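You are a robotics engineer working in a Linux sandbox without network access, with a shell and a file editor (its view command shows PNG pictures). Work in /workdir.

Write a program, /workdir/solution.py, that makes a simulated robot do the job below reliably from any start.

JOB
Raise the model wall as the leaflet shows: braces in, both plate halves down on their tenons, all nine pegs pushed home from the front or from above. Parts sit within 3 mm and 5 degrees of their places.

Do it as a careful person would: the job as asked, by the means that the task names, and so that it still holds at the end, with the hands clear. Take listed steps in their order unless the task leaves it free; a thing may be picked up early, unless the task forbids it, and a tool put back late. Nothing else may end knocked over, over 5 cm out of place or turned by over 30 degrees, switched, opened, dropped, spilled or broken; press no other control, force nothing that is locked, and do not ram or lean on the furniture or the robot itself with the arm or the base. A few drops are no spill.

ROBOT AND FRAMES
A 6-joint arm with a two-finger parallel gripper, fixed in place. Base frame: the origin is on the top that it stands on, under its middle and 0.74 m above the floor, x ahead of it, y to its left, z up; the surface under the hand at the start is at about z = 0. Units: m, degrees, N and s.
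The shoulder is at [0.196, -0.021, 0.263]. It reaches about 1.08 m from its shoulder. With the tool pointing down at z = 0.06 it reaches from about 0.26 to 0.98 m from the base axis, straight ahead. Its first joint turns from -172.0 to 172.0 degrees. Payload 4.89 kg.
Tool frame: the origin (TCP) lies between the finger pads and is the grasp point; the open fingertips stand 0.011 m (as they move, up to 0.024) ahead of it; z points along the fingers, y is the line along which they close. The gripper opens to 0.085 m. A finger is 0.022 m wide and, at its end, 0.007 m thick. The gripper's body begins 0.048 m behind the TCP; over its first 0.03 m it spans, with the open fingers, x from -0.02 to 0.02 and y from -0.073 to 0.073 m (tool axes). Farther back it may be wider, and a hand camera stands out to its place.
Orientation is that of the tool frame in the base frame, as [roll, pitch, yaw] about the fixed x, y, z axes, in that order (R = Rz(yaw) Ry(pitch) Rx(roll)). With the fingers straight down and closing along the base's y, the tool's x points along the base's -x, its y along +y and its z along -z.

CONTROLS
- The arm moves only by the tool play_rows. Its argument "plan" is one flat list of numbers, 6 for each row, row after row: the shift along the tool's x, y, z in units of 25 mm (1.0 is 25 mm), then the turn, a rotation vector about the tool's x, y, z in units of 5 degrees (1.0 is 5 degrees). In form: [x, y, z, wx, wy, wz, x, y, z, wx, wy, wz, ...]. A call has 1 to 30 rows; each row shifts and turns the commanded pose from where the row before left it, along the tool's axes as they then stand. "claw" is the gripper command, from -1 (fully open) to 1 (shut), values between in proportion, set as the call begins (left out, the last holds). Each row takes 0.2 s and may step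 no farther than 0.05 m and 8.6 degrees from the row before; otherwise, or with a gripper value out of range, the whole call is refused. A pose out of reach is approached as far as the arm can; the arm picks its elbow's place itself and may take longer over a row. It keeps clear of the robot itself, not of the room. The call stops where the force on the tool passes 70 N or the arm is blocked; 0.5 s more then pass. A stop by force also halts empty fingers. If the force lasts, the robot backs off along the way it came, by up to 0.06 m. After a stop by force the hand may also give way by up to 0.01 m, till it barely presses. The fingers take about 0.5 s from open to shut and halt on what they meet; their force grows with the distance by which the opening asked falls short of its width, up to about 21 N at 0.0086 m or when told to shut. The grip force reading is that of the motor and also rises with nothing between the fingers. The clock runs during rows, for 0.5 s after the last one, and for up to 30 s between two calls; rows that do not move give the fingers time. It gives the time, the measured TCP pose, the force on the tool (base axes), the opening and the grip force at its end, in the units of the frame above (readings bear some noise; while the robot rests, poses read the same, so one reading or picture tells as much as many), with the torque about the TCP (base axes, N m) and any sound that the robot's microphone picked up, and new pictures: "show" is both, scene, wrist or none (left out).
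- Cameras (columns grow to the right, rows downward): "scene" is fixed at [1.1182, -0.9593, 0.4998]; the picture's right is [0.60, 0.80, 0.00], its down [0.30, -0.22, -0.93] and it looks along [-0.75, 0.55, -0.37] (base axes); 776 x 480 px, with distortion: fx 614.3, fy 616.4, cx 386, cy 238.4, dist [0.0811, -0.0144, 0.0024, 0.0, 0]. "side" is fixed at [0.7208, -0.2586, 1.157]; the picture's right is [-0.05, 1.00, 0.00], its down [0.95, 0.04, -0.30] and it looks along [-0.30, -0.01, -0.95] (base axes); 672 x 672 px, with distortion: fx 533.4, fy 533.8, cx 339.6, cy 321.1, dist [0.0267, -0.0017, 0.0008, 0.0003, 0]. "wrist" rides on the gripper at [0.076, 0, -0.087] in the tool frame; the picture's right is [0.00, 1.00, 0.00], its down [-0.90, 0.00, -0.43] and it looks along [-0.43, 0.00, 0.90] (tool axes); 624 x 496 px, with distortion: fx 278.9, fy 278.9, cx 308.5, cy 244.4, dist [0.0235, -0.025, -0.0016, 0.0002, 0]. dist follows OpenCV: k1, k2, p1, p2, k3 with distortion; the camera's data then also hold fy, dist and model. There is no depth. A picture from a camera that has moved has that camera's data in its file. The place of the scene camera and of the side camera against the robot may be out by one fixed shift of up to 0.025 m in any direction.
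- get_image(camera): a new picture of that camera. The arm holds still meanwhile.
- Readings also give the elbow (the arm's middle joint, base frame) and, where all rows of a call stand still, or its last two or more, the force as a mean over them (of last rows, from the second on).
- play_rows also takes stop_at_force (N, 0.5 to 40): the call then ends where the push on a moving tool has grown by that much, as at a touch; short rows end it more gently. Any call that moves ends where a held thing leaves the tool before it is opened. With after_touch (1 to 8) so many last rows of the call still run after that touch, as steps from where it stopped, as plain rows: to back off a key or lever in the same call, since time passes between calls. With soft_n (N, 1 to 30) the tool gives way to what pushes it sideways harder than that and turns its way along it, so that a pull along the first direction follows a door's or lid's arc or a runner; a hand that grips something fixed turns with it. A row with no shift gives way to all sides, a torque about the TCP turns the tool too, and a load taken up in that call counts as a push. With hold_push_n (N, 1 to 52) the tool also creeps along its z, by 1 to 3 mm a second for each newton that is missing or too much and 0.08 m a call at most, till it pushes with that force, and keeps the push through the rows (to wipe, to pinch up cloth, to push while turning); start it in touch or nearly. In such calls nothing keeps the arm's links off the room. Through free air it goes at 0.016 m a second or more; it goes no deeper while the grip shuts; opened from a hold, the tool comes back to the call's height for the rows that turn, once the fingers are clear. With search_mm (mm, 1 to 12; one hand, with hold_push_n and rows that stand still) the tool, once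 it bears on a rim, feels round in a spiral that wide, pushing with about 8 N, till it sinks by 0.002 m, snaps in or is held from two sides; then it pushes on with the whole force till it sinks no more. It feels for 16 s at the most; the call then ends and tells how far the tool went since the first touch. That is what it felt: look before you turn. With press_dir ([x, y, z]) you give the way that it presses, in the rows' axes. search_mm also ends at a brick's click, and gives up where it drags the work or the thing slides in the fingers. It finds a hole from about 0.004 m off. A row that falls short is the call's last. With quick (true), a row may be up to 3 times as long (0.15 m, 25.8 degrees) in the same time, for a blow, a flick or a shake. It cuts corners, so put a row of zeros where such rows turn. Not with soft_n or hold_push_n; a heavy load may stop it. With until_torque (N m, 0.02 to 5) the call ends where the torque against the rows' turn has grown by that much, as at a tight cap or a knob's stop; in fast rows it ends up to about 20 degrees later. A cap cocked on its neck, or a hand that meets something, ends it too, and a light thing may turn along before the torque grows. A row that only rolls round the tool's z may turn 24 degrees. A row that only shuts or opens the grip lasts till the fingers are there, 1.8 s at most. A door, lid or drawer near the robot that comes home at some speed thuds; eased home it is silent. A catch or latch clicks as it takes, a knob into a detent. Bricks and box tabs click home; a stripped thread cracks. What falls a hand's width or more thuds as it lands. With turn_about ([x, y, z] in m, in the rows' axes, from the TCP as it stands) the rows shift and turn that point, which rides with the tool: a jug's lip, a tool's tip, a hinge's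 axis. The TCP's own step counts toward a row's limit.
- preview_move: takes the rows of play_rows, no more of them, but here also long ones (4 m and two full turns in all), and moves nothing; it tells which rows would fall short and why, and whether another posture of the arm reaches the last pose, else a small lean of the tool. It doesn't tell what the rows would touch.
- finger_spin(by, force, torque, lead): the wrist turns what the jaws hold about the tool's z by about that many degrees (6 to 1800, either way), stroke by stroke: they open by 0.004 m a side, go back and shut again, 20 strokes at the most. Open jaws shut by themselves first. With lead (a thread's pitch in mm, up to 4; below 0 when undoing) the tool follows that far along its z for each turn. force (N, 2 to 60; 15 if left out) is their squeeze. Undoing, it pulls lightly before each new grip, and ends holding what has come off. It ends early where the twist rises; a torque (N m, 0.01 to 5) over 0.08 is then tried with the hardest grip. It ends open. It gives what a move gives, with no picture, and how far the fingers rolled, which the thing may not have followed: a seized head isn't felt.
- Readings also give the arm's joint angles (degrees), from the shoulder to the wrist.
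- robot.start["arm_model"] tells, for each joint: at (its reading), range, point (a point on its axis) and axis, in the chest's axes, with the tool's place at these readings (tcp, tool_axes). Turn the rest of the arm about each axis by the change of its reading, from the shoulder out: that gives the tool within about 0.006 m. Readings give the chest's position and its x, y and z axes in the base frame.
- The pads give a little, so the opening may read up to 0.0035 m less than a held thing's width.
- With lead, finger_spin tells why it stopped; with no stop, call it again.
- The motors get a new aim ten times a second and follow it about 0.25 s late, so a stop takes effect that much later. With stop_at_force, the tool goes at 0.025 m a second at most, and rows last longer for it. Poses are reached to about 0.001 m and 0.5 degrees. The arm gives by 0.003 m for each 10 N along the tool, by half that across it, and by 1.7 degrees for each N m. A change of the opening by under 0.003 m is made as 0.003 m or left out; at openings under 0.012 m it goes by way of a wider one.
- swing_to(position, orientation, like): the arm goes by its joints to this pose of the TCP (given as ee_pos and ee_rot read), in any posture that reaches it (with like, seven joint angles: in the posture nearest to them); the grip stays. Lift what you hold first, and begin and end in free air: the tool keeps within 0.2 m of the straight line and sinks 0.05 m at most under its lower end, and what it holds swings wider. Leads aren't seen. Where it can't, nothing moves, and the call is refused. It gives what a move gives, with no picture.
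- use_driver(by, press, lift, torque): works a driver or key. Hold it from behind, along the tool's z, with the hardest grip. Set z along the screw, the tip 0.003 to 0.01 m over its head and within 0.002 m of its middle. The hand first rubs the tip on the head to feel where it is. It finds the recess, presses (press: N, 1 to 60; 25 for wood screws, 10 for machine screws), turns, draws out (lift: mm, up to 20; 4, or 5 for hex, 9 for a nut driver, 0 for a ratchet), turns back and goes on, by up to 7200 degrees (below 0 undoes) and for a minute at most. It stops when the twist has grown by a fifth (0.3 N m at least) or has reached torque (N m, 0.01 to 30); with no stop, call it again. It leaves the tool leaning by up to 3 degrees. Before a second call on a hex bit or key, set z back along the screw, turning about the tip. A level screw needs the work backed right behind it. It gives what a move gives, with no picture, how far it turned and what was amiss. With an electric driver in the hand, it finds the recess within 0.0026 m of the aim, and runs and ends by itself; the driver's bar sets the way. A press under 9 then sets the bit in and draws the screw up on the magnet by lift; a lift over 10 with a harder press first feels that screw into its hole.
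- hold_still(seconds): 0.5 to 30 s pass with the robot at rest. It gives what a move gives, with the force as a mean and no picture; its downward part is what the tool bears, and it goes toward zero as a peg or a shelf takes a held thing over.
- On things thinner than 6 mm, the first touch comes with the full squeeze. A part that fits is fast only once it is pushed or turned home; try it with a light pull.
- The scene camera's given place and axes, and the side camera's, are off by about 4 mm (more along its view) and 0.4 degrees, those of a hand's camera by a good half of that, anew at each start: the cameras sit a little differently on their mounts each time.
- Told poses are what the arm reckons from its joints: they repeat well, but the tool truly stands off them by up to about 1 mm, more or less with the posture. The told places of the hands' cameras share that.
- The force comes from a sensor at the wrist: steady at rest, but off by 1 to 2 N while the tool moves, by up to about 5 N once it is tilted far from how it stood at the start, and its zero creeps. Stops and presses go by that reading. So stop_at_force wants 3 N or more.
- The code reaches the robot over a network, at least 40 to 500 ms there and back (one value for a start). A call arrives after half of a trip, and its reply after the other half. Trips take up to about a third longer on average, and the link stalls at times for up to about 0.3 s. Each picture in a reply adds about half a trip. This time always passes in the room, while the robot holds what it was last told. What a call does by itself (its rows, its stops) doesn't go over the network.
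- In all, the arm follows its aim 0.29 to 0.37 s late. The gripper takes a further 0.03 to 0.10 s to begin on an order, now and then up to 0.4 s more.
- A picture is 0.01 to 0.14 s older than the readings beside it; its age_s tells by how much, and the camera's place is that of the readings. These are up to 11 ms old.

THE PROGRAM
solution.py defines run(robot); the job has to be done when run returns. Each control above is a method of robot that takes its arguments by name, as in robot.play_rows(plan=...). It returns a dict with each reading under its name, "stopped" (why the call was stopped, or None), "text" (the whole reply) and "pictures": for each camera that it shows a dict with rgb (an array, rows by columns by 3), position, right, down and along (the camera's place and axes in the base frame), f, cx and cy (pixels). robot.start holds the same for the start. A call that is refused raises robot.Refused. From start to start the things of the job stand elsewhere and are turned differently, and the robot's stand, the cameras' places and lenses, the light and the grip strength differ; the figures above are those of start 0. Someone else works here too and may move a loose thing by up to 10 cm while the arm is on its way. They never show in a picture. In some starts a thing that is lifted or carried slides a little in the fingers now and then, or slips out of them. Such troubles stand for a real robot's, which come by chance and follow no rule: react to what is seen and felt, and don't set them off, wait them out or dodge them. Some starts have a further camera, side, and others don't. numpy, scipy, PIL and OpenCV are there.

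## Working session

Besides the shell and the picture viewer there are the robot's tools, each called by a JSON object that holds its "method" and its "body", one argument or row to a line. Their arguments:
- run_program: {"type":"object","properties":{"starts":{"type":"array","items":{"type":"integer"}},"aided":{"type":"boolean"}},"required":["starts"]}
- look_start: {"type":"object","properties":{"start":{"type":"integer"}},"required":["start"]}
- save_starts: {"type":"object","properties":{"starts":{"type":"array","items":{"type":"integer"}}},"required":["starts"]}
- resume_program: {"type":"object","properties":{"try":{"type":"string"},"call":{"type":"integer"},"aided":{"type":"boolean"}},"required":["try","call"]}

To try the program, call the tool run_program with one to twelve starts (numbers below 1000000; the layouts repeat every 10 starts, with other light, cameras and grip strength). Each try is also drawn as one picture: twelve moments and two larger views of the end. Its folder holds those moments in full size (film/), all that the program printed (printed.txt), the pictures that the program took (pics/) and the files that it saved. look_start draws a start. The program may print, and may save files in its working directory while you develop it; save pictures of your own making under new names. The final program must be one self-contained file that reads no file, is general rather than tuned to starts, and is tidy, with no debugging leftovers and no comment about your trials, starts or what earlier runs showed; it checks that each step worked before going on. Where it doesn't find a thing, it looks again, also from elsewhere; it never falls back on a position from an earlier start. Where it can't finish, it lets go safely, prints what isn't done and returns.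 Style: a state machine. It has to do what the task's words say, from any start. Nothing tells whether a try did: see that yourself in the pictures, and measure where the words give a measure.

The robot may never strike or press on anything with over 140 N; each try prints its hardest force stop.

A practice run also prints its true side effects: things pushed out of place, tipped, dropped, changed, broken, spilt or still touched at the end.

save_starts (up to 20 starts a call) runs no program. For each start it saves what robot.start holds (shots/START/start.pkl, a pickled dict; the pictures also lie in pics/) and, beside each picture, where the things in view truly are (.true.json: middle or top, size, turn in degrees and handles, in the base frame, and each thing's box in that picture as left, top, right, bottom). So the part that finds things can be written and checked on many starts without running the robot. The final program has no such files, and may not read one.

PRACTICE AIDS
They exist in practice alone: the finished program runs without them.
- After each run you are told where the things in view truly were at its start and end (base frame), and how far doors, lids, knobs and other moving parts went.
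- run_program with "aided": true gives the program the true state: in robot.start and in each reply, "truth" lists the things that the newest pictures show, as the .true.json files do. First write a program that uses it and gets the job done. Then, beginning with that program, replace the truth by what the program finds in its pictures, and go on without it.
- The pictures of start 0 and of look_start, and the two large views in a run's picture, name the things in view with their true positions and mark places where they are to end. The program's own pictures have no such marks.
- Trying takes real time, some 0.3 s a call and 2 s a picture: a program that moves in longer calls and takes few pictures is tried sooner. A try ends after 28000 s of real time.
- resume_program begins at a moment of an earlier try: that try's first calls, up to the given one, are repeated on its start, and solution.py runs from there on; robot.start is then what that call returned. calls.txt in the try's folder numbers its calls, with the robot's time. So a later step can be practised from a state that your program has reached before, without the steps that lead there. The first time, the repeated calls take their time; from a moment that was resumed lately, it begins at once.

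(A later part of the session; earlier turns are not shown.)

```bash
cd /workdir; python3 -c "
import pickle, json
s=pickle.load(open('shots/0/start.pkl','rb'))
for k,v in s.items():
    if k=='pictures':
        for c,p in v.items(): print(c,{a:(b if a!='rgb' else b.shape) for a,b in p.items()})
    else: print(k,repr(v))
import glob
for i in range(20):
    print('=====',i)
    s=pickle.load(open(f'shots/{i}/start.pkl','rb'))
    print(s['ee_pos'],s['ee_rot'],s['arm_model'] if False else '')
    for c,p in s['pictures'].items(): print(c,p['position'],p['f'],p['rgb'].shape)
    seen={}
    for f in glob.glob(f'shots/{i}/pics/*.true.json'):
        for t in json.load(open(f))['things']:
            seen[(t['name'],tuple(t['centre']))]=t
    if i<10 or i==10:
      for k,t in sorted(seen.items()): print('  ',{a:b for a,b in t.items() if a!='box'})
"
```

```text
stopped None
text 't: 0.0\nee_pos: [0.1246, -0.4591, 0.2533]\nee_rot: [-179.9, 0.0, 179.9]\nft_force: [0.0, 0.0, 0.0]\nmoment: [0.0, 0.0, 0.0]\ngrip_width: 0.0851\ngripper_force: 0.0\njoint angles: [-98.8, 0.3, 0.0, 119.2, 119.6, 90.0, -98.7]\nelbow: [0.0671, -0.0029, 0.688]\nchest position: [0.0, 0.0, 0.263]\nchest axes: [[1.0, 0.0, 0.0], [0.0, 1.0, 0.0], [0.0, 0.0, 1.0]]'
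t 0.0
ee_pos [0.1246, -0.4591, 0.2533]
ee_rot [-179.9, 0.0, 179.9]
ft_force [0.0, 0.0, 0.0]
moment [0.0, 0.0, 0.0]
grip_width 0.0851
gripper_force 0.0
joint angles [-98.8, 0.3, 0.0, 119.2, 119.6, 90.0, -98.7]
elbow [0.0671, -0.0029, 0.688]
chest position [0.0, 0.0, 0.263]
chest axes [[1.0, 0.0, 0.0], [0.0, 1.0, 0.0], [0.0, 0.0, 1.0]]
scene {'position': array([ 1.1182, -0.9593,  0.4998]), 'right': array([0.5969, 0.8023, 0.    ]), 'down': array([ 0.2961, -0.2202, -0.9294]), 'along': array([-0.7457,  0.5547, -0.369 ]), 'f': 614.3, 'cx': 386.0, 'cy': 238.4, 'fy': 616.4, 'dist': array([ 0.0811, -0.0144,  0.0024,  0.    ,  0.    ]), 'model': 'radial', 'age_s': 0.101, 'rgb': (480, 776, 3)}
wrist {'position': array([ 0.0493, -0.4587,  0.34  ]), 'right': array([-1.0e-04,  1.0e+00, -2.5e-03]), 'down': array([0.9034, 0.0013, 0.4288]), 'along': array([ 0.4289, -0.0022, -0.9034]), 'f': 278.9, 'cx': 308.5, 'cy': 244.4, 'fy': 278.9, 'dist': array([ 0.0235, -0.025 , -0.0016,  0.0002,  0.    ]), 'model': 'radial', 'age_s': 0.047, 'rgb': (496, 624, 3)}
side {'position': array([ 0.7208, -0.2586,  1.157 ]), 'right': array([-0.0452,  0.999 ,  0.    ]), 'down': array([ 0.9532,  0.0431, -0.2993]), 'along': array([-0.299 , -0.0135, -0.9542]), 'f': 533.4, 'cx': 339.6, 'cy': 321.1, 'fy': 533.8, 'dist': array([ 0.0267, -0.0017,  0.0008,  0.0003,  0.    ]), 'model': 'radial', 'age_s': 0.101, 'rgb': (672, 672, 3)}
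arm_model {'at': [-98.79, 0.26, 0.0, 119.19, 119.56, 90.03, -98.72], 'range': [[-170.0, 170.0], [-95.0, 112.0], [0.0, 0.0], [2.0, 164.0], [-66.0, 273.0], [-170.0, 170.0], [-175.0, 175.0]], 'point': [[0.06, 0.0, 0.0], [0.1964, -0.0211, 0.0], [0.1964, -0.0211, 0.0], [0.0666, -0.003, 0.425], [0.0144, -0.3403, 0.2323], [0.1399, -0.3597, 0.2323], [0.1246, -0.4587, 0.1325]], 'axis': [[0.0, 0.0, 1.0], [0.9882, -0.1529, 0.0], [0.0, 0.0, 0.0], [0.9882, -0.1529, 0.0], [-0.9882, 0.1529, 0.0], [0.1529, 0.9882, -0.002], [-0.0007, -0.0019, -1.0]], 'slides': [False, False, False, False, False, False, False], 'tcp': [0.1245, -0.459, -0.0095], 'tool_axes': [[-1.0, 0.0013, 0.0007], [0.0013, 1.0, -0.0019], [-0.0007, -0.0019, -1.0]]}
===== 0
[0.1246, -0.4591, 0.2533] [-179.9, 0.0, 179.9] 
scene [ 1.1182 -0.9593  0.4998] 614.3 (480, 776, 3)
wrist [ 0.0493 -0.4587  0.34  ] 278.9 (496, 624, 3)
side [ 0.7208 -0.2586  1.157 ] 533.4 (672, 672, 3)
   {'name': 'headed peg', 'centre': [0.2, 0.165, 0.037], 'size': [0.013, 0.013, 0.062], 'yaw': 94.0, 'tilt': 0, 'foot_top_z': [0.006, 0.068]}
   {'name': 'headed peg', 'centre': [0.202, 0.125, 0.037], 'size': [0.013, 0.013, 0.062], 'yaw': 94.0, 'tilt': 0, 'foot_top_z': [0.006, 0.068]}
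   {'name': 'headed peg', 'centre': [0.24, 0.167, 0.037], 'size': [0.013, 0.013, 0.062], 'yaw': 94.0, 'tilt': 0, 'foot_top_z': [0.006, 0.068]}
   {'name': 'headed peg', 'centre': [0.242, 0.127, 0.037], 'size': [0.013, 0.013, 0.062], 'yaw': 94.0, 'tilt': 0, 'foot_top_z': [0.006, 0.068]}
   {'name': 'headed peg', 'centre': [0.277, 0.21, 0.037], 'size': [0.013, 0.013, 0.062], 'yaw': 94.0, 'tilt': 0, 'foot_top_z': [0.006, 0.068]}
   {'name': 'headed peg', 'centre': [0.28, 0.17, 0.037], 'size': [0.013, 0.013, 0.062], 'yaw': 94.0, 'tilt': 0, 'foot_top_z': [0.006, 0.068]}
   {'name': 'headed peg', 'centre': [0.282, 0.13, 0.037], 'size': [0.013, 0.013, 0.062], 'yaw': 94.0, 'tilt': 0, 'foot_top_z': [0.006, 0.068]}
   {'name': 'knee brace', 'centre': [0.379, -0.029, 0.009], 'size': [0.126, 0.031, 0.018], 'yaw': 77.0, 'tilt': 0, 'foot_top_z': [0.0, 0.018]}
   {'name': 'knee brace', 'centre': [0.399, -0.215, 0.009], 'size': [0.126, 0.031, 0.018], 'yaw': 92.0, 'tilt': 0, 'foot_top_z': [0.0, 0.018]}
   {'name': 'knee brace', 'centre': [0.457, 0.142, 0.009], 'size': [0.126, 0.031, 0.018], 'yaw': 98.0, 'tilt': 0, 'foot_top_z': [0.0, 0.018]}
   {'name': 'knee brace', 'centre': [0.466, -0.003, 0.009], 'size': [0.126, 0.031, 0.018], 'yaw': 70.0, 'tilt': 0, 'foot_top_z': [0.0, 0.018]}
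   {'name': 'lower plate half', 'centre': [0.303, -0.624, 0.024], 'size': [0.297, 0.044, 0.048], 'yaw': -176.0, 'tilt': 0, 'foot_top_z': [0.0, 0.048]}
   {'name': 'model post', 'centre': [0.378, -0.414, 0.02], 'size': [0.04, 0.044, 0.191], 'yaw': 82.0, 'tilt': 90, 'foot_top_z': [0.0, 0.04]}
   {'name': 'model post', 'centre': [0.486, -0.189, 0.02], 'size': [0.04, 0.044, 0.191], 'yaw': 109.0, 'tilt': 90, 'foot_top_z': [0.0, 0.04]}
   {'name': 'model post', 'centre': [0.494, -0.444, 0.02], 'size': [0.04, 0.044, 0.191], 'yaw': 77.0, 'tilt': 90, 'foot_top_z': [0.0, 0.04]}
   {'name': 'upper plate half', 'centre': [0.31, -0.766, 0.024], 'size': [0.317, 0.044, 0.048], 'yaw': 165.0, 'tilt': 0, 'foot_top_z': [0.0, 0.048]}
===== 1
[0.5011, -0.0278, 0.2618] [-180.0, 0.0, -180.0] 
scene [ 0.7165 -1.1468  0.464 ] 563.4 (480, 776, 3)
wrist [ 0.4255 -0.0283  0.348 ] 278.9 (496, 624, 3)
side [ 0.85  -0.083  1.44 ] 751.8 (672, 672, 3)
   {'name': 'headed peg', 'centre': [0.237, 0.154, 0.037], 'size': [0.013, 0.013, 0.062], 'yaw': 65.0, 'tilt': 0, 'foot_top_z': [0.006, 0.068]}
   {'name': 'headed peg', 'centre': [0.254, 0.19, 0.037], 'size': [0.013, 0.013, 0.062], 'yaw': 65.0, 'tilt': 0, 'foot_top_z': [0.006, 0.068]}
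   {'name': 'headed peg', 'centre': [0.274, 0.137, 0.037], 'size': [0.013, 0.013, 0.062], 'yaw': 65.0, 'tilt': 0, 'foot_top_z': [0.006, 0.068]}
   {'name': 'headed peg', 'centre': [0.29, 0.173, 0.037], 'size': [0.013, 0.013, 0.062], 'yaw': 65.0, 'tilt': 0, 'foot_top_z': [0.006, 0.068]}
   {'name': 'headed peg', 'centre': [0.31, 0.12, 0.037], 'size': [0.013, 0.013, 0.062], 'yaw': 65.0, 'tilt': 0, 'foot_top_z': [0.006, 0.068]}
   {'name': 'headed peg', 'centre': [0.327, 0.156, 0.037], 'size': [0.013, 0.013, 0.062], 'yaw': 65.0, 'tilt': 0, 'foot_top_z': [0.006, 0.068]}
   {'name': 'headed peg', 'centre': [0.344, 0.192, 0.037], 'size': [0.013, 0.013, 0.062], 'yaw': 65.0, 'tilt': 0, 'foot_top_z': [0.006, 0.068]}
   {'name': 'knee brace', 'centre': [0.422, -0.207, 0.009], 'size': [0.126, 0.031, 0.018], 'yaw': 101.0, 'tilt': 0, 'foot_top_z': [0.0, 0.018]}
   {'name': 'knee brace', 'centre': [0.428, 0.138, 0.009], 'size': [0.126, 0.031, 0.018], 'yaw': 97.0, 'tilt': 0, 'foot_top_z': [0.0, 0.018]}
   {'name': 'knee brace', 'centre': [0.433, -0.062, 0.009], 'size': [0.126, 0.031, 0.018], 'yaw': 116.0, 'tilt': 0, 'foot_top_z': [0.0, 0.018]}
   {'name': 'knee brace', 'centre': [0.539, 0.041, 0.009], 'size': [0.126, 0.031, 0.018], 'yaw': 80.0, 'tilt': 0, 'foot_top_z': [0.0, 0.018]}
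   {'name': 'lower plate half', 'centre': [0.323, -0.602, 0.024], 'size': [0.297, 0.044, 0.048], 'yaw': 171.0, 'tilt': 0, 'foot_top_z': [0.0, 0.048]}
   {'name': 'model post', 'centre': [0.439, -0.399, 0.02], 'size': [0.04, 0.044, 0.191], 'yaw': 83.0, 'tilt': 90, 'foot_top_z': [0.0, 0.04]}
   {'name': 'model post', 'centre': [0.527, -0.424, 0.02], 'size': [0.04, 0.044, 0.191], 'yaw': 91.0, 'tilt': 90, 'foot_top_z': [0.0, 0.04]}
   {'name': 'model post', 'centre': [0.544, -0.187, 0.02], 'size': [0.04, 0.044, 0.191], 'yaw': 86.0, 'tilt': 90, 'foot_top_z': [0.0, 0.04]}
   {'name': 'upper plate half', 'centre': [0.394, -0.71, 0.024], 'size': [0.317, 0.044, 0.048], 'yaw': 178.0, 'tilt': 0, 'foot_top_z': [0.0, 0.048]}
===== 2
[0.4883, -0.3257, 0.2565] [-180.0, 0.0, -180.0] 
scene [1.1208 0.4523 0.5058] 630.0 (480, 776, 3)
wrist [ 0.4128 -0.3252  0.3428] 278.9 (496, 624, 3)
side [ 1.0045 -0.2417  1.4775] 792.3 (672, 672, 3)
   {'name': 'headed peg', 'centre': [0.274, 0.11, 0.037], 'size': [0.013, 0.013, 0.062], 'yaw': 88.0, 'tilt': 0, 'foot_top_z': [0.006, 0.068]}
   {'name': 'headed peg', 'centre': [0.275, 0.15, 0.037], 'size': [0.013, 0.013, 0.062], 'yaw': 88.0, 'tilt': 0, 'foot_top_z': [0.006, 0.068]}
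   {'name': 'headed peg', 'centre': [0.314, 0.108, 0.037], 'size': [0.013, 0.013, 0.062], 'yaw': 88.0, 'tilt': 0, 'foot_top_z': [0.006, 0.068]}
   {'name': 'headed peg', 'centre': [0.315, 0.148, 0.037], 'size': [0.013, 0.013, 0.062], 'yaw': 88.0, 'tilt': 0, 'foot_top_z': [0.006, 0.068]}
   {'name': 'headed peg', 'centre': [0.354, 0.107, 0.037], 'size': [0.013, 0.013, 0.062], 'yaw': 88.0, 'tilt': 0, 'foot_top_z': [0.006, 0.068]}
   {'name': 'headed peg', 'centre': [0.355, 0.147, 0.037], 'size': [0.013, 0.013, 0.062], 'yaw': 88.0, 'tilt': 0, 'foot_top_z': [0.006, 0.068]}
   {'name': 'headed peg', 'centre': [0.356, 0.187, 0.037], 'size': [0.013, 0.013, 0.062], 'yaw': 88.0, 'tilt': 0, 'foot_top_z': [0.006, 0.068]}
   {'name': 'knee brace', 'centre': [0.405, -0.041, 0.009], 'size': [0.126, 0.031, 0.018], 'yaw': 91.0, 'tilt': 0, 'foot_top_z': [0.0, 0.018]}
   {'name': 'knee brace', 'centre': [0.416, 0.18, 0.009], 'size': [0.126, 0.031, 0.018], 'yaw': 85.0, 'tilt': 0, 'foot_top_z': [0.0, 0.018]}
   {'name': 'knee brace', 'centre': [0.451, -0.196, 0.009], 'size': [0.126, 0.031, 0.018], 'yaw': 82.0, 'tilt': 0, 'foot_top_z': [0.0, 0.018]}
   {'name': 'knee brace', 'centre': [0.532, 0.025, 0.009], 'size': [0.126, 0.031, 0.018], 'yaw': 93.0, 'tilt': 0, 'foot_top_z': [0.0, 0.018]}
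   {'name': 'lower plate half', 'centre': [0.327, -0.591, 0.024], 'size': [0.297, 0.044, 0.048], 'yaw': 11.0, 'tilt': 0, 'foot_top_z': [0.0, 0.048]}
   {'name': 'model post', 'centre': [0.441, -0.407, 0.02], 'size': [0.04, 0.044, 0.191], 'yaw': 86.0, 'tilt': 90, 'foot_top_z': [0.0, 0.04]}
   {'name': 'model post', 'centre': [0.539, -0.421, 0.02], 'size': [0.04, 0.044, 0.191], 'yaw': 100.0, 'tilt': 90, 'foot_top_z': [0.0, 0.04]}
   {'name': 'model post', 'centre': [0.544, -0.183, 0.02], 'size': [0.04, 0.044, 0.191], 'yaw': 80.0, 'tilt': 90, 'foot_top_z': [0.0, 0.04]}
   {'name': 'upper plate half', 'centre': [0.296, -0.744, 0.024], 'size': [0.317, 0.044, 0.048], 'yaw': -156.0, 'tilt': 0, 'foot_top_z': [0.0, 0.048]}
===== 3
[0.6428, 0.0527, 0.3084] [180.0, 0.0, -180.0] 
scene [ 1.0567 -1.3609  0.7126] 630.0 (480, 776, 3)
wrist [0.5673 0.053  0.3948] 278.9 (496, 624, 3)
side [ 0.6992 -0.5621  1.1174] 460.4 (672, 672, 3)
   {'name': 'headed peg', 'centre': [0.225, 0.155, 0.037], 'size': [0.013, 0.013, 0.062], 'yaw': 93.0, 'tilt': 0, 'foot_top_z': [0.006, 0.068]}
   {'name': 'headed peg', 'centre': [0.227, 0.115, 0.037], 'size': [0.013, 0.013, 0.062], 'yaw': 93.0, 'tilt': 0, 'foot_top_z': [0.006, 0.068]}
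   {'name': 'headed peg', 'centre': [0.265, 0.156, 0.037], 'size': [0.013, 0.013, 0.062], 'yaw': 93.0, 'tilt': 0, 'foot_top_z': [0.006, 0.068]}
   {'name': 'headed peg', 'centre': [0.267, 0.116, 0.037], 'size': [0.013, 0.013, 0.062], 'yaw': 93.0, 'tilt': 0, 'foot_top_z': [0.006, 0.068]}
   {'name': 'headed peg', 'centre': [0.303, 0.198, 0.037], 'size': [0.013, 0.013, 0.062], 'yaw': 93.0, 'tilt': 0, 'foot_top_z': [0.006, 0.068]}
   {'name': 'headed peg', 'centre': [0.305, 0.158, 0.037], 'size': [0.013, 0.013, 0.062], 'yaw': 93.0, 'tilt': 0, 'foot_top_z': [0.006, 0.068]}
   {'name': 'headed peg', 'centre': [0.307, 0.118, 0.037], 'size': [0.013, 0.013, 0.062], 'yaw': 93.0, 'tilt': 0, 'foot_top_z': [0.006, 0.068]}
   {'name': 'knee brace', 'centre': [0.39, 0.146, 0.009], 'size': [0.126, 0.031, 0.018], 'yaw': 65.0, 'tilt': 0, 'foot_top_z': [0.0, 0.018]}
   {'name': 'knee brace', 'centre': [0.415, -0.018, 0.009], 'size': [0.126, 0.031, 0.018], 'yaw': 100.0, 'tilt': 0, 'foot_top_z': [0.0, 0.018]}
   {'name': 'knee brace', 'centre': [0.421, -0.21, 0.009], 'size': [0.126, 0.031, 0.018], 'yaw': 93.0, 'tilt': 0, 'foot_top_z': [0.0, 0.018]}
   {'name': 'knee brace', 'centre': [0.507, 0.023, 0.009], 'size': [0.126, 0.031, 0.018], 'yaw': 104.0, 'tilt': 0, 'foot_top_z': [0.0, 0.018]}
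   {'name': 'lower plate half', 'centre': [0.409, -0.583, 0.024], 'size': [0.297, 0.044, 0.048], 'yaw': -176.0, 'tilt': 0, 'foot_top_z': [0.0, 0.048]}
   {'name': 'model post', 'centre': [0.423, -0.407, 0.02], 'size': [0.04, 0.044, 0.191], 'yaw': 92.0, 'tilt': 90, 'foot_top_z': [0.0, 0.04]}
   {'name': 'model post', 'centre': [0.517, -0.415, 0.02], 'size': [0.04, 0.044, 0.191], 'yaw': 89.0, 'tilt': 90, 'foot_top_z': [0.0, 0.04]}
   {'name': 'model post', 'centre': [0.552, -0.202, 0.02], 'size': [0.04, 0.044, 0.191], 'yaw': 94.0, 'tilt': 90, 'foot_top_z': [0.0, 0.04]}
   {'name': 'upper plate half', 'centre': [0.431, -0.697, 0.024], 'size': [0.317, 0.044, 0.048], 'yaw': -15.0, 'tilt': 0, 'foot_top_z': [0.0, 0.048]}
===== 4
[0.3863, 0.1932, 0.2856] [-180.0, 0.0, 180.0] 
scene [ 1.2084 -0.6015  0.4425] 624.9 (480, 776, 3)
wrist [0.3103 0.1933 0.3724] 278.9 (496, 624, 3)
side [0.6878 0.203  1.2108] 506.3 (672, 672, 3)
   {'name': 'headed peg', 'centre': [0.068, 0.336, 0.037], 'size': [0.013, 0.013, 0.062], 'yaw': 107.0, 'tilt': 0, 'foot_top_z': [0.006, 0.068]}
   {'name': 'headed peg', 'centre': [0.08, 0.298, 0.037], 'size': [0.013, 0.013, 0.062], 'yaw': 107.0, 'tilt': 0, 'foot_top_z': [0.006, 0.068]}
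   {'name': 'headed peg', 'centre': [0.106, 0.348, 0.037], 'size': [0.013, 0.013, 0.062], 'yaw': 107.0, 'tilt': 0, 'foot_top_z': [0.006, 0.068]}
   {'name': 'headed peg', 'centre': [0.118, 0.31, 0.037], 'size': [0.013, 0.013, 0.062], 'yaw': 107.0, 'tilt': 0, 'foot_top_z': [0.006, 0.068]}
   {'name': 'headed peg', 'centre': [0.132, 0.399, 0.037], 'size': [0.013, 0.013, 0.062], 'yaw': 107.0, 'tilt': 0, 'foot_top_z': [0.006, 0.068]}
   {'name': 'headed peg', 'centre': [0.144, 0.36, 0.037], 'size': [0.013, 0.013, 0.062], 'yaw': 107.0, 'tilt': 0, 'foot_top_z': [0.006, 0.068]}
   {'name': 'headed peg', 'centre': [0.156, 0.322, 0.037], 'size': [0.013, 0.013, 0.062], 'yaw': 107.0, 'tilt': 0, 'foot_top_z': [0.006, 0.068]}
   {'name': 'knee brace', 'centre': [0.218, 0.462, 0.009], 'size': [0.126, 0.031, 0.018], 'yaw': 98.0, 'tilt': 0, 'foot_top_z': [0.0, 0.018]}
   {'name': 'knee brace', 'centre': [0.332, 0.291, 0.009], 'size': [0.126, 0.031, 0.018], 'yaw': 152.0, 'tilt': 0, 'foot_top_z': [0.0, 0.018]}
   {'name': 'knee brace', 'centre': [0.362, 0.365, 0.009], 'size': [0.126, 0.031, 0.018], 'yaw': 129.0, 'tilt': 0, 'foot_top_z': [0.0, 0.018]}
   {'name': 'knee brace', 'centre': [0.458, 0.126, 0.009], 'size': [0.126, 0.031, 0.018], 'yaw': 133.0, 'tilt': 0, 'foot_top_z': [0.0, 0.018]}
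   {'name': 'lower plate half', 'centre': [0.687, -0.157, 0.024], 'size': [0.297, 0.044, 0.048], 'yaw': 43.0, 'tilt': 0, 'foot_top_z': [0.0, 0.048]}
   {'name': 'model post', 'centre': [0.527, 0.225, 0.02], 'size': [0.04, 0.044, 0.191], 'yaw': 155.0, 'tilt': 90, 'foot_top_z': [0.0, 0.04]}
   {'name': 'model post', 'centre': [0.598, 0.002, 0.02], 'size': [0.04, 0.044, 0.191], 'yaw': 138.0, 'tilt': 90, 'foot_top_z': [0.0, 0.04]}
   {'name': 'model post', 'centre': [0.678, 0.052, 0.02], 'size': [0.04, 0.044, 0.191], 'yaw': 139.0, 'tilt': 90, 'foot_top_z': [0.0, 0.04]}
   {'name': 'upper plate half', 'centre': [0.736, -0.27, 0.024], 'size': [0.317, 0.044, 0.048], 'yaw': -150.0, 'tilt': 0, 'foot_top_z': [0.0, 0.048]}
< truncated lines 123-140 >
...': [0.456, 0.326, 0.02], 'size': [0.04, 0.044, 0.191], 'yaw': 132.0, 'tilt': 90, 'foot_top_z': [0.0, 0.04]}
   {'name': 'model post', 'centre': [0.546, 0.054, 0.02], 'size': [0.04, 0.044, 0.191], 'yaw': 121.0, 'tilt': 90, 'foot_top_z': [0.0, 0.04]}
   {'name': 'model post', 'centre': [0.609, 0.162, 0.02], 'size': [0.04, 0.044, 0.191], 'yaw': 134.0, 'tilt': 90, 'foot_top_z': [0.0, 0.04]}
   {'name': 'upper plate half', 'centre': [0.699, -0.221, 0.024], 'size': [0.317, 0.044, 0.048], 'yaw': 52.0, 'tilt': 0, 'foot_top_z': [0.0, 0.048]}
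===== 6
[0.2697, -0.346, 0.3434] [-179.9, 0.1, -180.0] 
scene [0.7491 0.6574 0.3571] 612.3 (480, 776, 3)
wrist [ 0.1935 -0.3462  0.4296] 278.9 (496, 624, 3)
side [ 0.9265 -0.126   1.4486] 730.0 (672, 672, 3)
   {'name': 'headed peg', 'centre': [0.23, 0.146, 0.037], 'size': [0.013, 0.013, 0.062], 'yaw': 98.0, 'tilt': 0, 'foot_top_z': [0.006, 0.068]}
   {'name': 'headed peg', 'centre': [0.236, 0.106, 0.037], 'size': [0.013, 0.013, 0.062], 'yaw': 98.0, 'tilt': 0, 'foot_top_z': [0.006, 0.068]}
   {'name': 'headed peg', 'centre': [0.269, 0.151, 0.037], 'size': [0.013, 0.013, 0.062], 'yaw': 98.0, 'tilt': 0, 'foot_top_z': [0.006, 0.068]}
   {'name': 'headed peg', 'centre': [0.275, 0.112, 0.037], 'size': [0.013, 0.013, 0.062], 'yaw': 98.0, 'tilt': 0, 'foot_top_z': [0.006, 0.068]}
   {'name': 'headed peg', 'centre': [0.303, 0.197, 0.037], 'size': [0.013, 0.013, 0.062], 'yaw': 98.0, 'tilt': 0, 'foot_top_z': [0.006, 0.068]}
   {'name': 'headed peg', 'centre': [0.309, 0.157, 0.037], 'size': [0.013, 0.013, 0.062], 'yaw': 98.0, 'tilt': 0, 'foot_top_z': [0.006, 0.068]}
   {'name': 'headed peg', 'centre': [0.315, 0.118, 0.037], 'size': [0.013, 0.013, 0.062], 'yaw': 98.0, 'tilt': 0, 'foot_top_z': [0.006, 0.068]}
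   {'name': 'knee brace', 'centre': [0.427, -0.216, 0.009], 'size': [0.126, 0.031, 0.018], 'yaw': 82.0, 'tilt': 0, 'foot_top_z': [0.0, 0.018]}
   {'name': 'knee brace', 'centre': [0.431, -0.064, 0.009], 'size': [0.126, 0.031, 0.018], 'yaw': 92.0, 'tilt': 0, 'foot_top_z': [0.0, 0.018]}
   {'name': 'knee brace', 'centre': [0.435, 0.155, 0.009], 'size': [0.126, 0.031, 0.018], 'yaw': 107.0, 'tilt': 0, 'foot_top_z': [0.0, 0.018]}
   {'name': 'knee brace', 'centre': [0.529, 0.034, 0.009], 'size': [0.126, 0.031, 0.018], 'yaw': 72.0, 'tilt': 0, 'foot_top_z': [0.0, 0.018]}
   {'name': 'lower plate half', 'centre': [0.424, -0.594, 0.024], 'size': [0.297, 0.044, 0.048], 'yaw': 180.0, 'tilt': 0, 'foot_top_z': [0.0, 0.048]}
   {'name': 'model post', 'centre': [0.457, -0.427, 0.02], 'size': [0.04, 0.044, 0.191], 'yaw': 89.0, 'tilt': 90, 'foot_top_z': [0.0, 0.04]}
   {'name': 'model post', 'centre': [0.518, -0.203, 0.02], 'size': [0.04, 0.044, 0.191], 'yaw': 81.0, 'tilt': 90, 'foot_top_z': [0.0, 0.04]}
   {'name': 'model post', 'centre': [0.531, -0.43, 0.02], 'size': [0.04, 0.044, 0.191], 'yaw': 82.0, 'tilt': 90, 'foot_top_z': [0.0, 0.04]}
   {'name': 'upper plate half', 'centre': [0.404, -0.715, 0.024], 'size': [0.317, 0.044, 0.048], 'yaw': -21.0, 'tilt': 0, 'foot_top_z': [0.0, 0.048]}
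===== 7
[0.6077, -0.0043, 0.2956] [180.0, 0.0, 180.0] 
scene [1.0163 0.528  0.3773] 630.0 (480, 776, 3)
wrist [ 0.5314 -0.0038  0.3821] 278.9 (496, 624, 3)
side [0.803  0.0413 1.4457] 760.8 (672, 672, 3)
   {'name': 'headed peg', 'centre': [0.214, 0.159, 0.037], 'size': [0.013, 0.013, 0.062], 'yaw': 95.0, 'tilt': 0, 'foot_top_z': [0.006, 0.068]}
   {'name': 'headed peg', 'centre': [0.217, 0.119, 0.037], 'size': [0.013, 0.013, 0.062], 'yaw': 95.0, 'tilt': 0, 'foot_top_z': [0.006, 0.068]}
   {'name': 'headed peg', 'centre': [0.253, 0.162, 0.037], 'size': [0.013, 0.013, 0.062], 'yaw': 95.0, 'tilt': 0, 'foot_top_z': [0.006, 0.068]}
   {'name': 'headed peg', 'centre': [0.257, 0.122, 0.037], 'size': [0.013, 0.013, 0.062], 'yaw': 95.0, 'tilt': 0, 'foot_top_z': [0.006, 0.068]}
   {'name': 'headed peg', 'centre': [0.29, 0.205, 0.037], 'size': [0.013, 0.013, 0.062], 'yaw': 95.0, 'tilt': 0, 'foot_top_z': [0.006, 0.068]}
   {'name': 'headed peg', 'centre': [0.293, 0.166, 0.037], 'size': [0.013, 0.013, 0.062], 'yaw': 95.0, 'tilt': 0, 'foot_top_z': [0.006, 0.068]}
   {'name': 'headed peg', 'centre': [0.297, 0.126, 0.037], 'size': [0.013, 0.013, 0.062], 'yaw': 95.0, 'tilt': 0, 'foot_top_z': [0.006, 0.068]}
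   {'name': 'knee brace', 'centre': [0.43, -0.219, 0.009], 'size': [0.126, 0.031, 0.018], 'yaw': 137.0, 'tilt': 0, 'foot_top_z': [0.0, 0.018]}
   {'name': 'knee brace', 'centre': [0.457, -0.075, 0.009], 'size': [0.126, 0.031, 0.018], 'yaw': 79.0, 'tilt': 0, 'foot_top_z': [0.0, 0.018]}
   {'name': 'knee brace', 'centre': [0.462, 0.172, 0.009], 'size': [0.126, 0.031, 0.018], 'yaw': 120.0, 'tilt': 0, 'foot_top_z': [0.0, 0.018]}
   {'name': 'knee brace', 'centre': [0.533, 0.003, 0.009], 'size': [0.126, 0.031, 0.018], 'yaw': 84.0, 'tilt': 0, 'foot_top_z': [0.0, 0.018]}
   {'name': 'lower plate half', 'centre': [0.353, -0.587, 0.024], 'size': [0.297, 0.044, 0.048], 'yaw': -6.0, 'tilt': 0, 'foot_top_z': [0.0, 0.048]}
   {'name': 'model post', 'centre': [0.442, -0.391, 0.02], 'size': [0.04, 0.044, 0.191], 'yaw': 98.0, 'tilt': 90, 'foot_top_z': [0.0, 0.04]}
   {'name': 'model post', 'centre': [0.523, -0.41, 0.02], 'size': [0.04, 0.044, 0.191], 'yaw': 91.0, 'tilt': 90, 'foot_top_z': [0.0, 0.04]}
   {'name': 'model post', 'centre': [0.542, -0.195, 0.02], 'size': [0.04, 0.044, 0.191], 'yaw': 86.0, 'tilt': 90, 'foot_top_z': [0.0, 0.04]}
   {'name': 'upper plate half', 'centre': [0.406, -0.74, 0.024], 'size': [0.317, 0.044, 0.048], 'yaw': 178.0, 'tilt': 0, 'foot_top_z': [0.0, 0.048]}
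===== 8
[0.486, -0.2034, 0.3313] [-179.9, 0.1, -180.0] 
scene [ 1.3323 -0.2567  0.586 ] 548.1 (480, 776, 3)
wrist [ 0.4102 -0.203   0.4177] 278.9 (496, 624, 3)
side [0.5703 0.2889 1.1721] 573.1 (672, 672, 3)
   {'name': 'headed peg', 'centre': [0.078, 0.325, 0.037], 'size': [0.013, 0.013, 0.062], 'yaw': 127.0, 'tilt': 0, 'foot_top_z': [0.006, 0.068]}
   {'name': 'headed peg', 'centre': [0.102, 0.293, 0.037], 'size': [0.013, 0.013, 0.062], 'yaw': 127.0, 'tilt': 0, 'foot_top_z': [0.006, 0.068]}
   {'name': 'headed peg', 'centre': [0.11, 0.349, 0.037], 'size': [0.013, 0.013, 0.062], 'yaw': 127.0, 'tilt': 0, 'foot_top_z': [0.006, 0.068]}
   {'name': 'headed peg', 'centre': [0.118, 0.405, 0.037], 'size': [0.013, 0.013, 0.062], 'yaw': 127.0, 'tilt': 0, 'foot_top_z': [0.006, 0.068]}
   {'name': 'headed peg', 'centre': [0.134, 0.317, 0.037], 'size': [0.013, 0.013, 0.062], 'yaw': 127.0, 'tilt': 0, 'foot_top_z': [0.006, 0.068]}
   {'name': 'headed peg', 'centre': [0.142, 0.372, 0.037], 'size': [0.013, 0.013, 0.062], 'yaw': 127.0, 'tilt': 0, 'foot_top_z': [0.006, 0.068]}
   {'name': 'headed peg', 'centre': [0.166, 0.34, 0.037], 'size': [0.013, 0.013, 0.062], 'yaw': 127.0, 'tilt': 0, 'foot_top_z': [0.006, 0.068]}
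   {'name': 'knee brace', 'centre': [0.188, 0.444, 0.009], 'size': [0.126, 0.031, 0.018], 'yaw': 132.0, 'tilt': 0, 'foot_top_z': [0.0, 0.018]}
   {'name': 'knee brace', 'centre': [0.318, 0.259, 0.009], 'size': [0.126, 0.031, 0.018], 'yaw': 131.0, 'tilt': 0, 'foot_top_z': [0.0, 0.018]}
   {'name': 'knee brace', 'centre': [0.352, 0.377, 0.009], 'size': [0.126, 0.031, 0.018], 'yaw': 151.0, 'tilt': 0, 'foot_top_z': [0.0, 0.018]}
   {'name': 'knee brace', 'centre': [0.436, 0.148, 0.009], 'size': [0.126, 0.031, 0.018], 'yaw': 129.0, 'tilt': 0, 'foot_top_z': [0.0, 0.018]}
   {'name': 'lower plate half', 'centre': [0.712, -0.098, 0.024], 'size': [0.297, 0.044, 0.048], 'yaw': -132.0, 'tilt': 0, 'foot_top_z': [0.0, 0.048]}
   {'name': 'model post', 'centre': [0.505, 0.237, 0.02], 'size': [0.04, 0.044, 0.191], 'yaw': 150.0, 'tilt': 90, 'foot_top_z': [0.0, 0.04]}
   {'name': 'model post', 'centre': [0.598, 0.007, 0.02], 'size': [0.04, 0.044, 0.191], 'yaw': 129.0, 'tilt': 90, 'foot_top_z': [0.0, 0.04]}
   {'name': 'model post', 'centre': [0.66, 0.082, 0.02], 'size': [0.04, 0.044, 0.191], 'yaw': 123.0, 'tilt': 90, 'foot_top_z': [0.0, 0.04]}
   {'name': 'upper plate half', 'centre': [0.777, -0.229, 0.024], 'size': [0.317, 0.044, 0.048], 'yaw': -150.0, 'tilt': 0, 'foot_top_z': [0.0, 0.048]}
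===== 9
[0.4304, -0.3489, 0.3245] [180.0, 0.0, -180.0] 
scene [0.7238 0.6517 0.4881] 562.7 (480, 776, 3)
wrist [ 0.3545 -0.3483  0.4111] 278.9 (496, 624, 3)
side [ 0.7489 -0.3341  1.1747] 563.1 (672, 672, 3)
   {'name': 'headed peg', 'centre': [0.25, 0.11, 0.037], 'size': [0.013, 0.013, 0.062], 'yaw': 85.0, 'tilt': 0, 'foot_top_z': [0.006, 0.068]}
   {'name': 'headed peg', 'centre': [0.254, 0.15, 0.037], 'size': [0.013, 0.013, 0.062], 'yaw': 85.0, 'tilt': 0, 'foot_top_z': [0.006, 0.068]}
   {'name': 'headed peg', 'centre': [0.29, 0.107, 0.037], 'size': [0.013, 0.013, 0.062], 'yaw': 85.0, 'tilt': 0, 'foot_top_z': [0.006, 0.068]}
   {'name': 'headed peg', 'centre': [0.294, 0.147, 0.037], 'size': [0.013, 0.013, 0.062], 'yaw': 85.0, 'tilt': 0, 'foot_top_z': [0.006, 0.068]}
   {'name': 'headed peg', 'centre': [0.33, 0.104, 0.037], 'size': [0.013, 0.013, 0.062], 'yaw': 85.0, 'tilt': 0, 'foot_top_z': [0.006, 0.068]}
   {'name': 'headed peg', 'centre': [0.333, 0.144, 0.037], 'size': [0.013, 0.013, 0.062], 'yaw': 85.0, 'tilt': 0, 'foot_top_z': [0.006, 0.068]}
   {'name': 'headed peg', 'centre': [0.337, 0.184, 0.037], 'size': [0.013, 0.013, 0.062], 'yaw': 85.0, 'tilt': 0, 'foot_top_z': [0.006, 0.068]}
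   {'name': 'knee brace', 'centre': [0.408, -0.034, 0.009], 'size': [0.126, 0.031, 0.018], 'yaw': 94.0, 'tilt': 0, 'foot_top_z': [0.0, 0.018]}
   {'name': 'knee brace', 'centre': [0.441, 0.164, 0.009], 'size': [0.126, 0.031, 0.018], 'yaw': 89.0, 'tilt': 0, 'foot_top_z': [0.0, 0.018]}
   {'name': 'knee brace', 'centre': [0.442, -0.227, 0.009], 'size': [0.126, 0.031, 0.018], 'yaw': 119.0, 'tilt': 0, 'foot_top_z': [0.0, 0.018]}
   {'name': 'knee brace', 'centre': [0.549, 0.002, 0.009], 'size': [0.126, 0.031, 0.018], 'yaw': 106.0, 'tilt': 0, 'foot_top_z': [0.0, 0.018]}
   {'name': 'lower plate half', 'centre': [0.344, -0.615, 0.024], 'size': [0.297, 0.044, 0.048], 'yaw': 179.0, 'tilt': 0, 'foot_top_z': [0.0, 0.048]}
   {'name': 'model post', 'centre': [0.442, -0.469, 0.02], 'size': [0.04, 0.044, 0.191], 'yaw': 90.0, 'tilt': 90, 'foot_top_z': [0.0, 0.04]}
   {'name': 'model post', 'centre': [0.528, -0.18, 0.02], 'size': [0.04, 0.044, 0.191], 'yaw': 90.0, 'tilt': 90, 'foot_top_z': [0.0, 0.04]}
   {'name': 'model post', 'centre': [0.531, -0.414, 0.02], 'size': [0.04, 0.044, 0.191], 'yaw': 79.0, 'tilt': 90, 'foot_top_z': [0.0, 0.04]}
   {'name': 'upper plate half', 'centre': [0.332, -0.736, 0.024], 'size': [0.317, 0.044, 0.048], 'yaw': -23.0, 'tilt': 0, 'foot_top_z': [0.0, 0.048]}
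===== 10
[0.2649, -0.3975, 0.2527] [180.0, 0.0, -180.0] 
scene [0.7973 0.6141 0.3829] 600.4 (480, 776, 3)
wrist [ 0.1893 -0.3981  0.3391] 278.9 (496, 624, 3)
side [ 0.7107 -0.5446  1.1313] 556.0 (672, 672, 3)
   {'name': 'headed peg', 'centre': [0.2, 0.165, 0.037], 'size': [0.013, 0.013, 0.062], 'yaw': 94.0, 'tilt': 0, 'foot_top_z': [0.006, 0.068]}
   {'name': 'headed peg', 'centre': [0.202, 0.125, 0.037], 'size': [0.013, 0.013, 0.062], 'yaw': 94.0, 'tilt': 0, 'foot_top_z': [0.006, 0.068]}
   {'name': 'headed peg', 'centre': [0.24, 0.167, 0.037], 'size': [0.013, 0.013, 0.062], 'yaw': 94.0, 'tilt': 0, 'foot_top_z': [0.006, 0.068]}
   {'name': 'headed peg', 'centre': [0.242, 0.127, 0.037], 'size': [0.013, 0.013, 0.062], 'yaw': 94.0, 'tilt': 0, 'foot_top_z': [0.006, 0.068]}
   {'name': 'headed peg', 'centre': [0.277, 0.21, 0.037], 'size': [0.013, 0.013, 0.062], 'yaw': 94.0, 'tilt': 0, 'foot_top_z': [0.006, 0.068]}
   {'name': 'headed peg', 'centre': [0.28, 0.17, 0.037], 'size': [0.013, 0.013, 0.062], 'yaw': 94.0, 'tilt': 0, 'foot_top_z': [0.006, 0.068]}
   {'name': 'headed peg', 'centre': [0.282, 0.13, 0.037], 'size': [0.013, 0.013, 0.062], 'yaw': 94.0, 'tilt': 0, 'foot_top_z': [0.006, 0.068]}
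   {'name': 'knee brace', 'centre': [0.379, -0.029, 0.009], 'size': [0.126, 0.031, 0.018], 'yaw': 77.0, 'tilt': 0, 'foot_top_z': [0.0, 0.018]}
   {'name': 'knee brace', 'centre': [0.399, -0.215, 0.009], 'size': [0.126, 0.031, 0.018], 'yaw': 92.0, 'tilt': 0, 'foot_top_z': [0.0, 0.018]}
   {'name': 'knee brace', 'centre': [0.457, 0.142, 0.009], 'size': [0.126, 0.031, 0.018], 'yaw': 98.0, 'tilt': 0, 'foot_top_z': [0.0, 0.018]}
   {'name': 'knee brace', 'centre': [0.466, -0.003, 0.009], 'size': [0.126, 0.031, 0.018], 'yaw': 70.0, 'tilt': 0, 'foot_top_z': [0.0, 0.018]}
   {'name': 'lower plate half', 'centre': [0.303, -0.624, 0.024], 'size': [0.297, 0.044, 0.048], 'yaw': -176.0, 'tilt': 0, 'foot_top_z': [0.0, 0.048]}
   {'name': 'model post', 'centre': [0.378, -0.414, 0.02], 'size': [0.04, 0.044, 0.191], 'yaw': 82.0, 'tilt': 90, 'foot_top_z': [0.0, 0.04]}
   {'name': 'model post', 'centre': [0.486, -0.189, 0.02], 'size': [0.04, 0.044, 0.191], 'yaw': 109.0, 'tilt': 90, 'foot_top_z': [0.0, 0.04]}
   {'name': 'model post', 'centre': [0.494, -0.444, 0.02], 'size': [0.04, 0.044, 0.191], 'yaw': 77.0, 'tilt': 90, 'foot_top_z': [0.0, 0.04]}
   {'name': 'upper plate half', 'centre': [0.31, -0.766, 0.024], 'size': [0.317, 0.044, 0.048], 'yaw': 165.0, 'tilt': 0, 'foot_top_z': [0.0, 0.048]}
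===== 11
[0.4523, -0.368, 0.3403] [180.0, 0.0, -180.0] 
scene [ 1.03   -0.9394  0.5594] 579.3 (480, 776, 3)
wrist [ 0.3758 -0.3679  0.4264] 278.9 (496, 624, 3)
side [ 0.6788 -0.5597  1.0846] 554.1 (672, 672, 3)
===== 12
[0.6089, -0.0886, 0.3163] [-180.0, -0.1, -180.0] 
scene [0.9379 0.5936 0.4798] 627.9 (480, 776, 3)
wrist [ 0.5335 -0.0888  0.4028] 278.9 (496, 624, 3)
side [ 0.6523 -0.1387  1.2132] 620.3 (672, 672, 3)
===== 13
[0.3637, -0.2463, 0.3595] [-180.0, 0.0, 180.0] 
scene [ 1.0476 -1.4559  0.4515] 630.0 (480, 776, 3)
wrist [ 0.2879 -0.2459  0.4457] 278.9 (496, 624, 3)
side [ 0.621  -0.4223  1.1675] 470.4 (672, 672, 3)
===== 14
[0.2987, 0.4588, 0.2673] [180.0, 0.0, 180.0] 
scene [ 1.7041 -0.4154  0.6368] 630.0 (480, 776, 3)
wrist [0.2227 0.4583 0.3535] 278.9 (496, 624, 3)
side [ 0.898  -0.0096  1.1437] 525.1 (672, 672, 3)
===== 15
[0.273, 0.5386, 0.325] [-179.9, -0.1, 179.9] 
scene [0.0631 1.0913 0.3671] 630.0 (480, 776, 3)
wrist [0.1977 0.5388 0.4114] 278.9 (496, 624, 3)
side [0.843  0.0804 1.1222] 556.5 (672, 672, 3)
===== 16
[0.3882, -0.2629, 0.3561] [-180.0, 0.0, -180.0] 
scene [0.8945 0.5849 0.4325] 610.5 (480, 776, 3)
wrist [ 0.3123 -0.2626  0.4429] 278.9 (496, 624, 3)
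side [ 0.8157 -0.3733  1.1225] 552.9 (672, 672, 3)
===== 17
[0.4946, 0.0532, 0.2597] [-180.0, 0.0, 180.0] 
scene [ 1.1384 -0.9085  0.5119] 630.0 (480, 776, 3)
wrist [0.4192 0.0534 0.346 ] 278.9 (496, 624, 3)
side [ 0.4223 -0.0608  1.5108] 734.5 (672, 672, 3)
===== 18
[0.4116, 0.1886, 0.3281] [179.9, -0.1, 180.0] 
scene [0.0298 0.9246 0.5635] 501.5 (480, 776, 3)
wrist [0.3358 0.1882 0.4147] 278.9 (496, 624, 3)
side [0.6727 0.4071 1.1329] 560.7 (672, 672, 3)
===== 19
[0.4905, -0.0349, 0.2589] [-179.9, 0.1, 180.0] 
scene [ 0.7386 -1.263   0.391 ] 622.4 (480, 776, 3)
wrist [ 0.415  -0.0345  0.3451] 278.9 (496, 624, 3)
side [ 0.7937 -0.1577  1.5193] 759.3 (672, 672, 3)
```

```bash
cd /workdir; mkdir -p v; python3 -c "
import cv2,numpy as np
ims=[cv2.imread(f'shots/{i}/pics/000_side.png') for i in range(1,10)]
g=np.vstack([np.hstack(ims[3*r:3*r+3]) for r in range(3)])
cv2.imwrite('v/sides.jpg',g)
ims=[cv2.imread(f'shots/{i}/pics/000_scene.png') for i in range(1,10)]
g=np.vstack([np.hstack(ims[3*r:3*r+3]) for r in range(3)])
cv2.imwrite('v/scenes.jpg',g)
"
```

```text
(no output)
```

View /workdir/v/sides.jpg

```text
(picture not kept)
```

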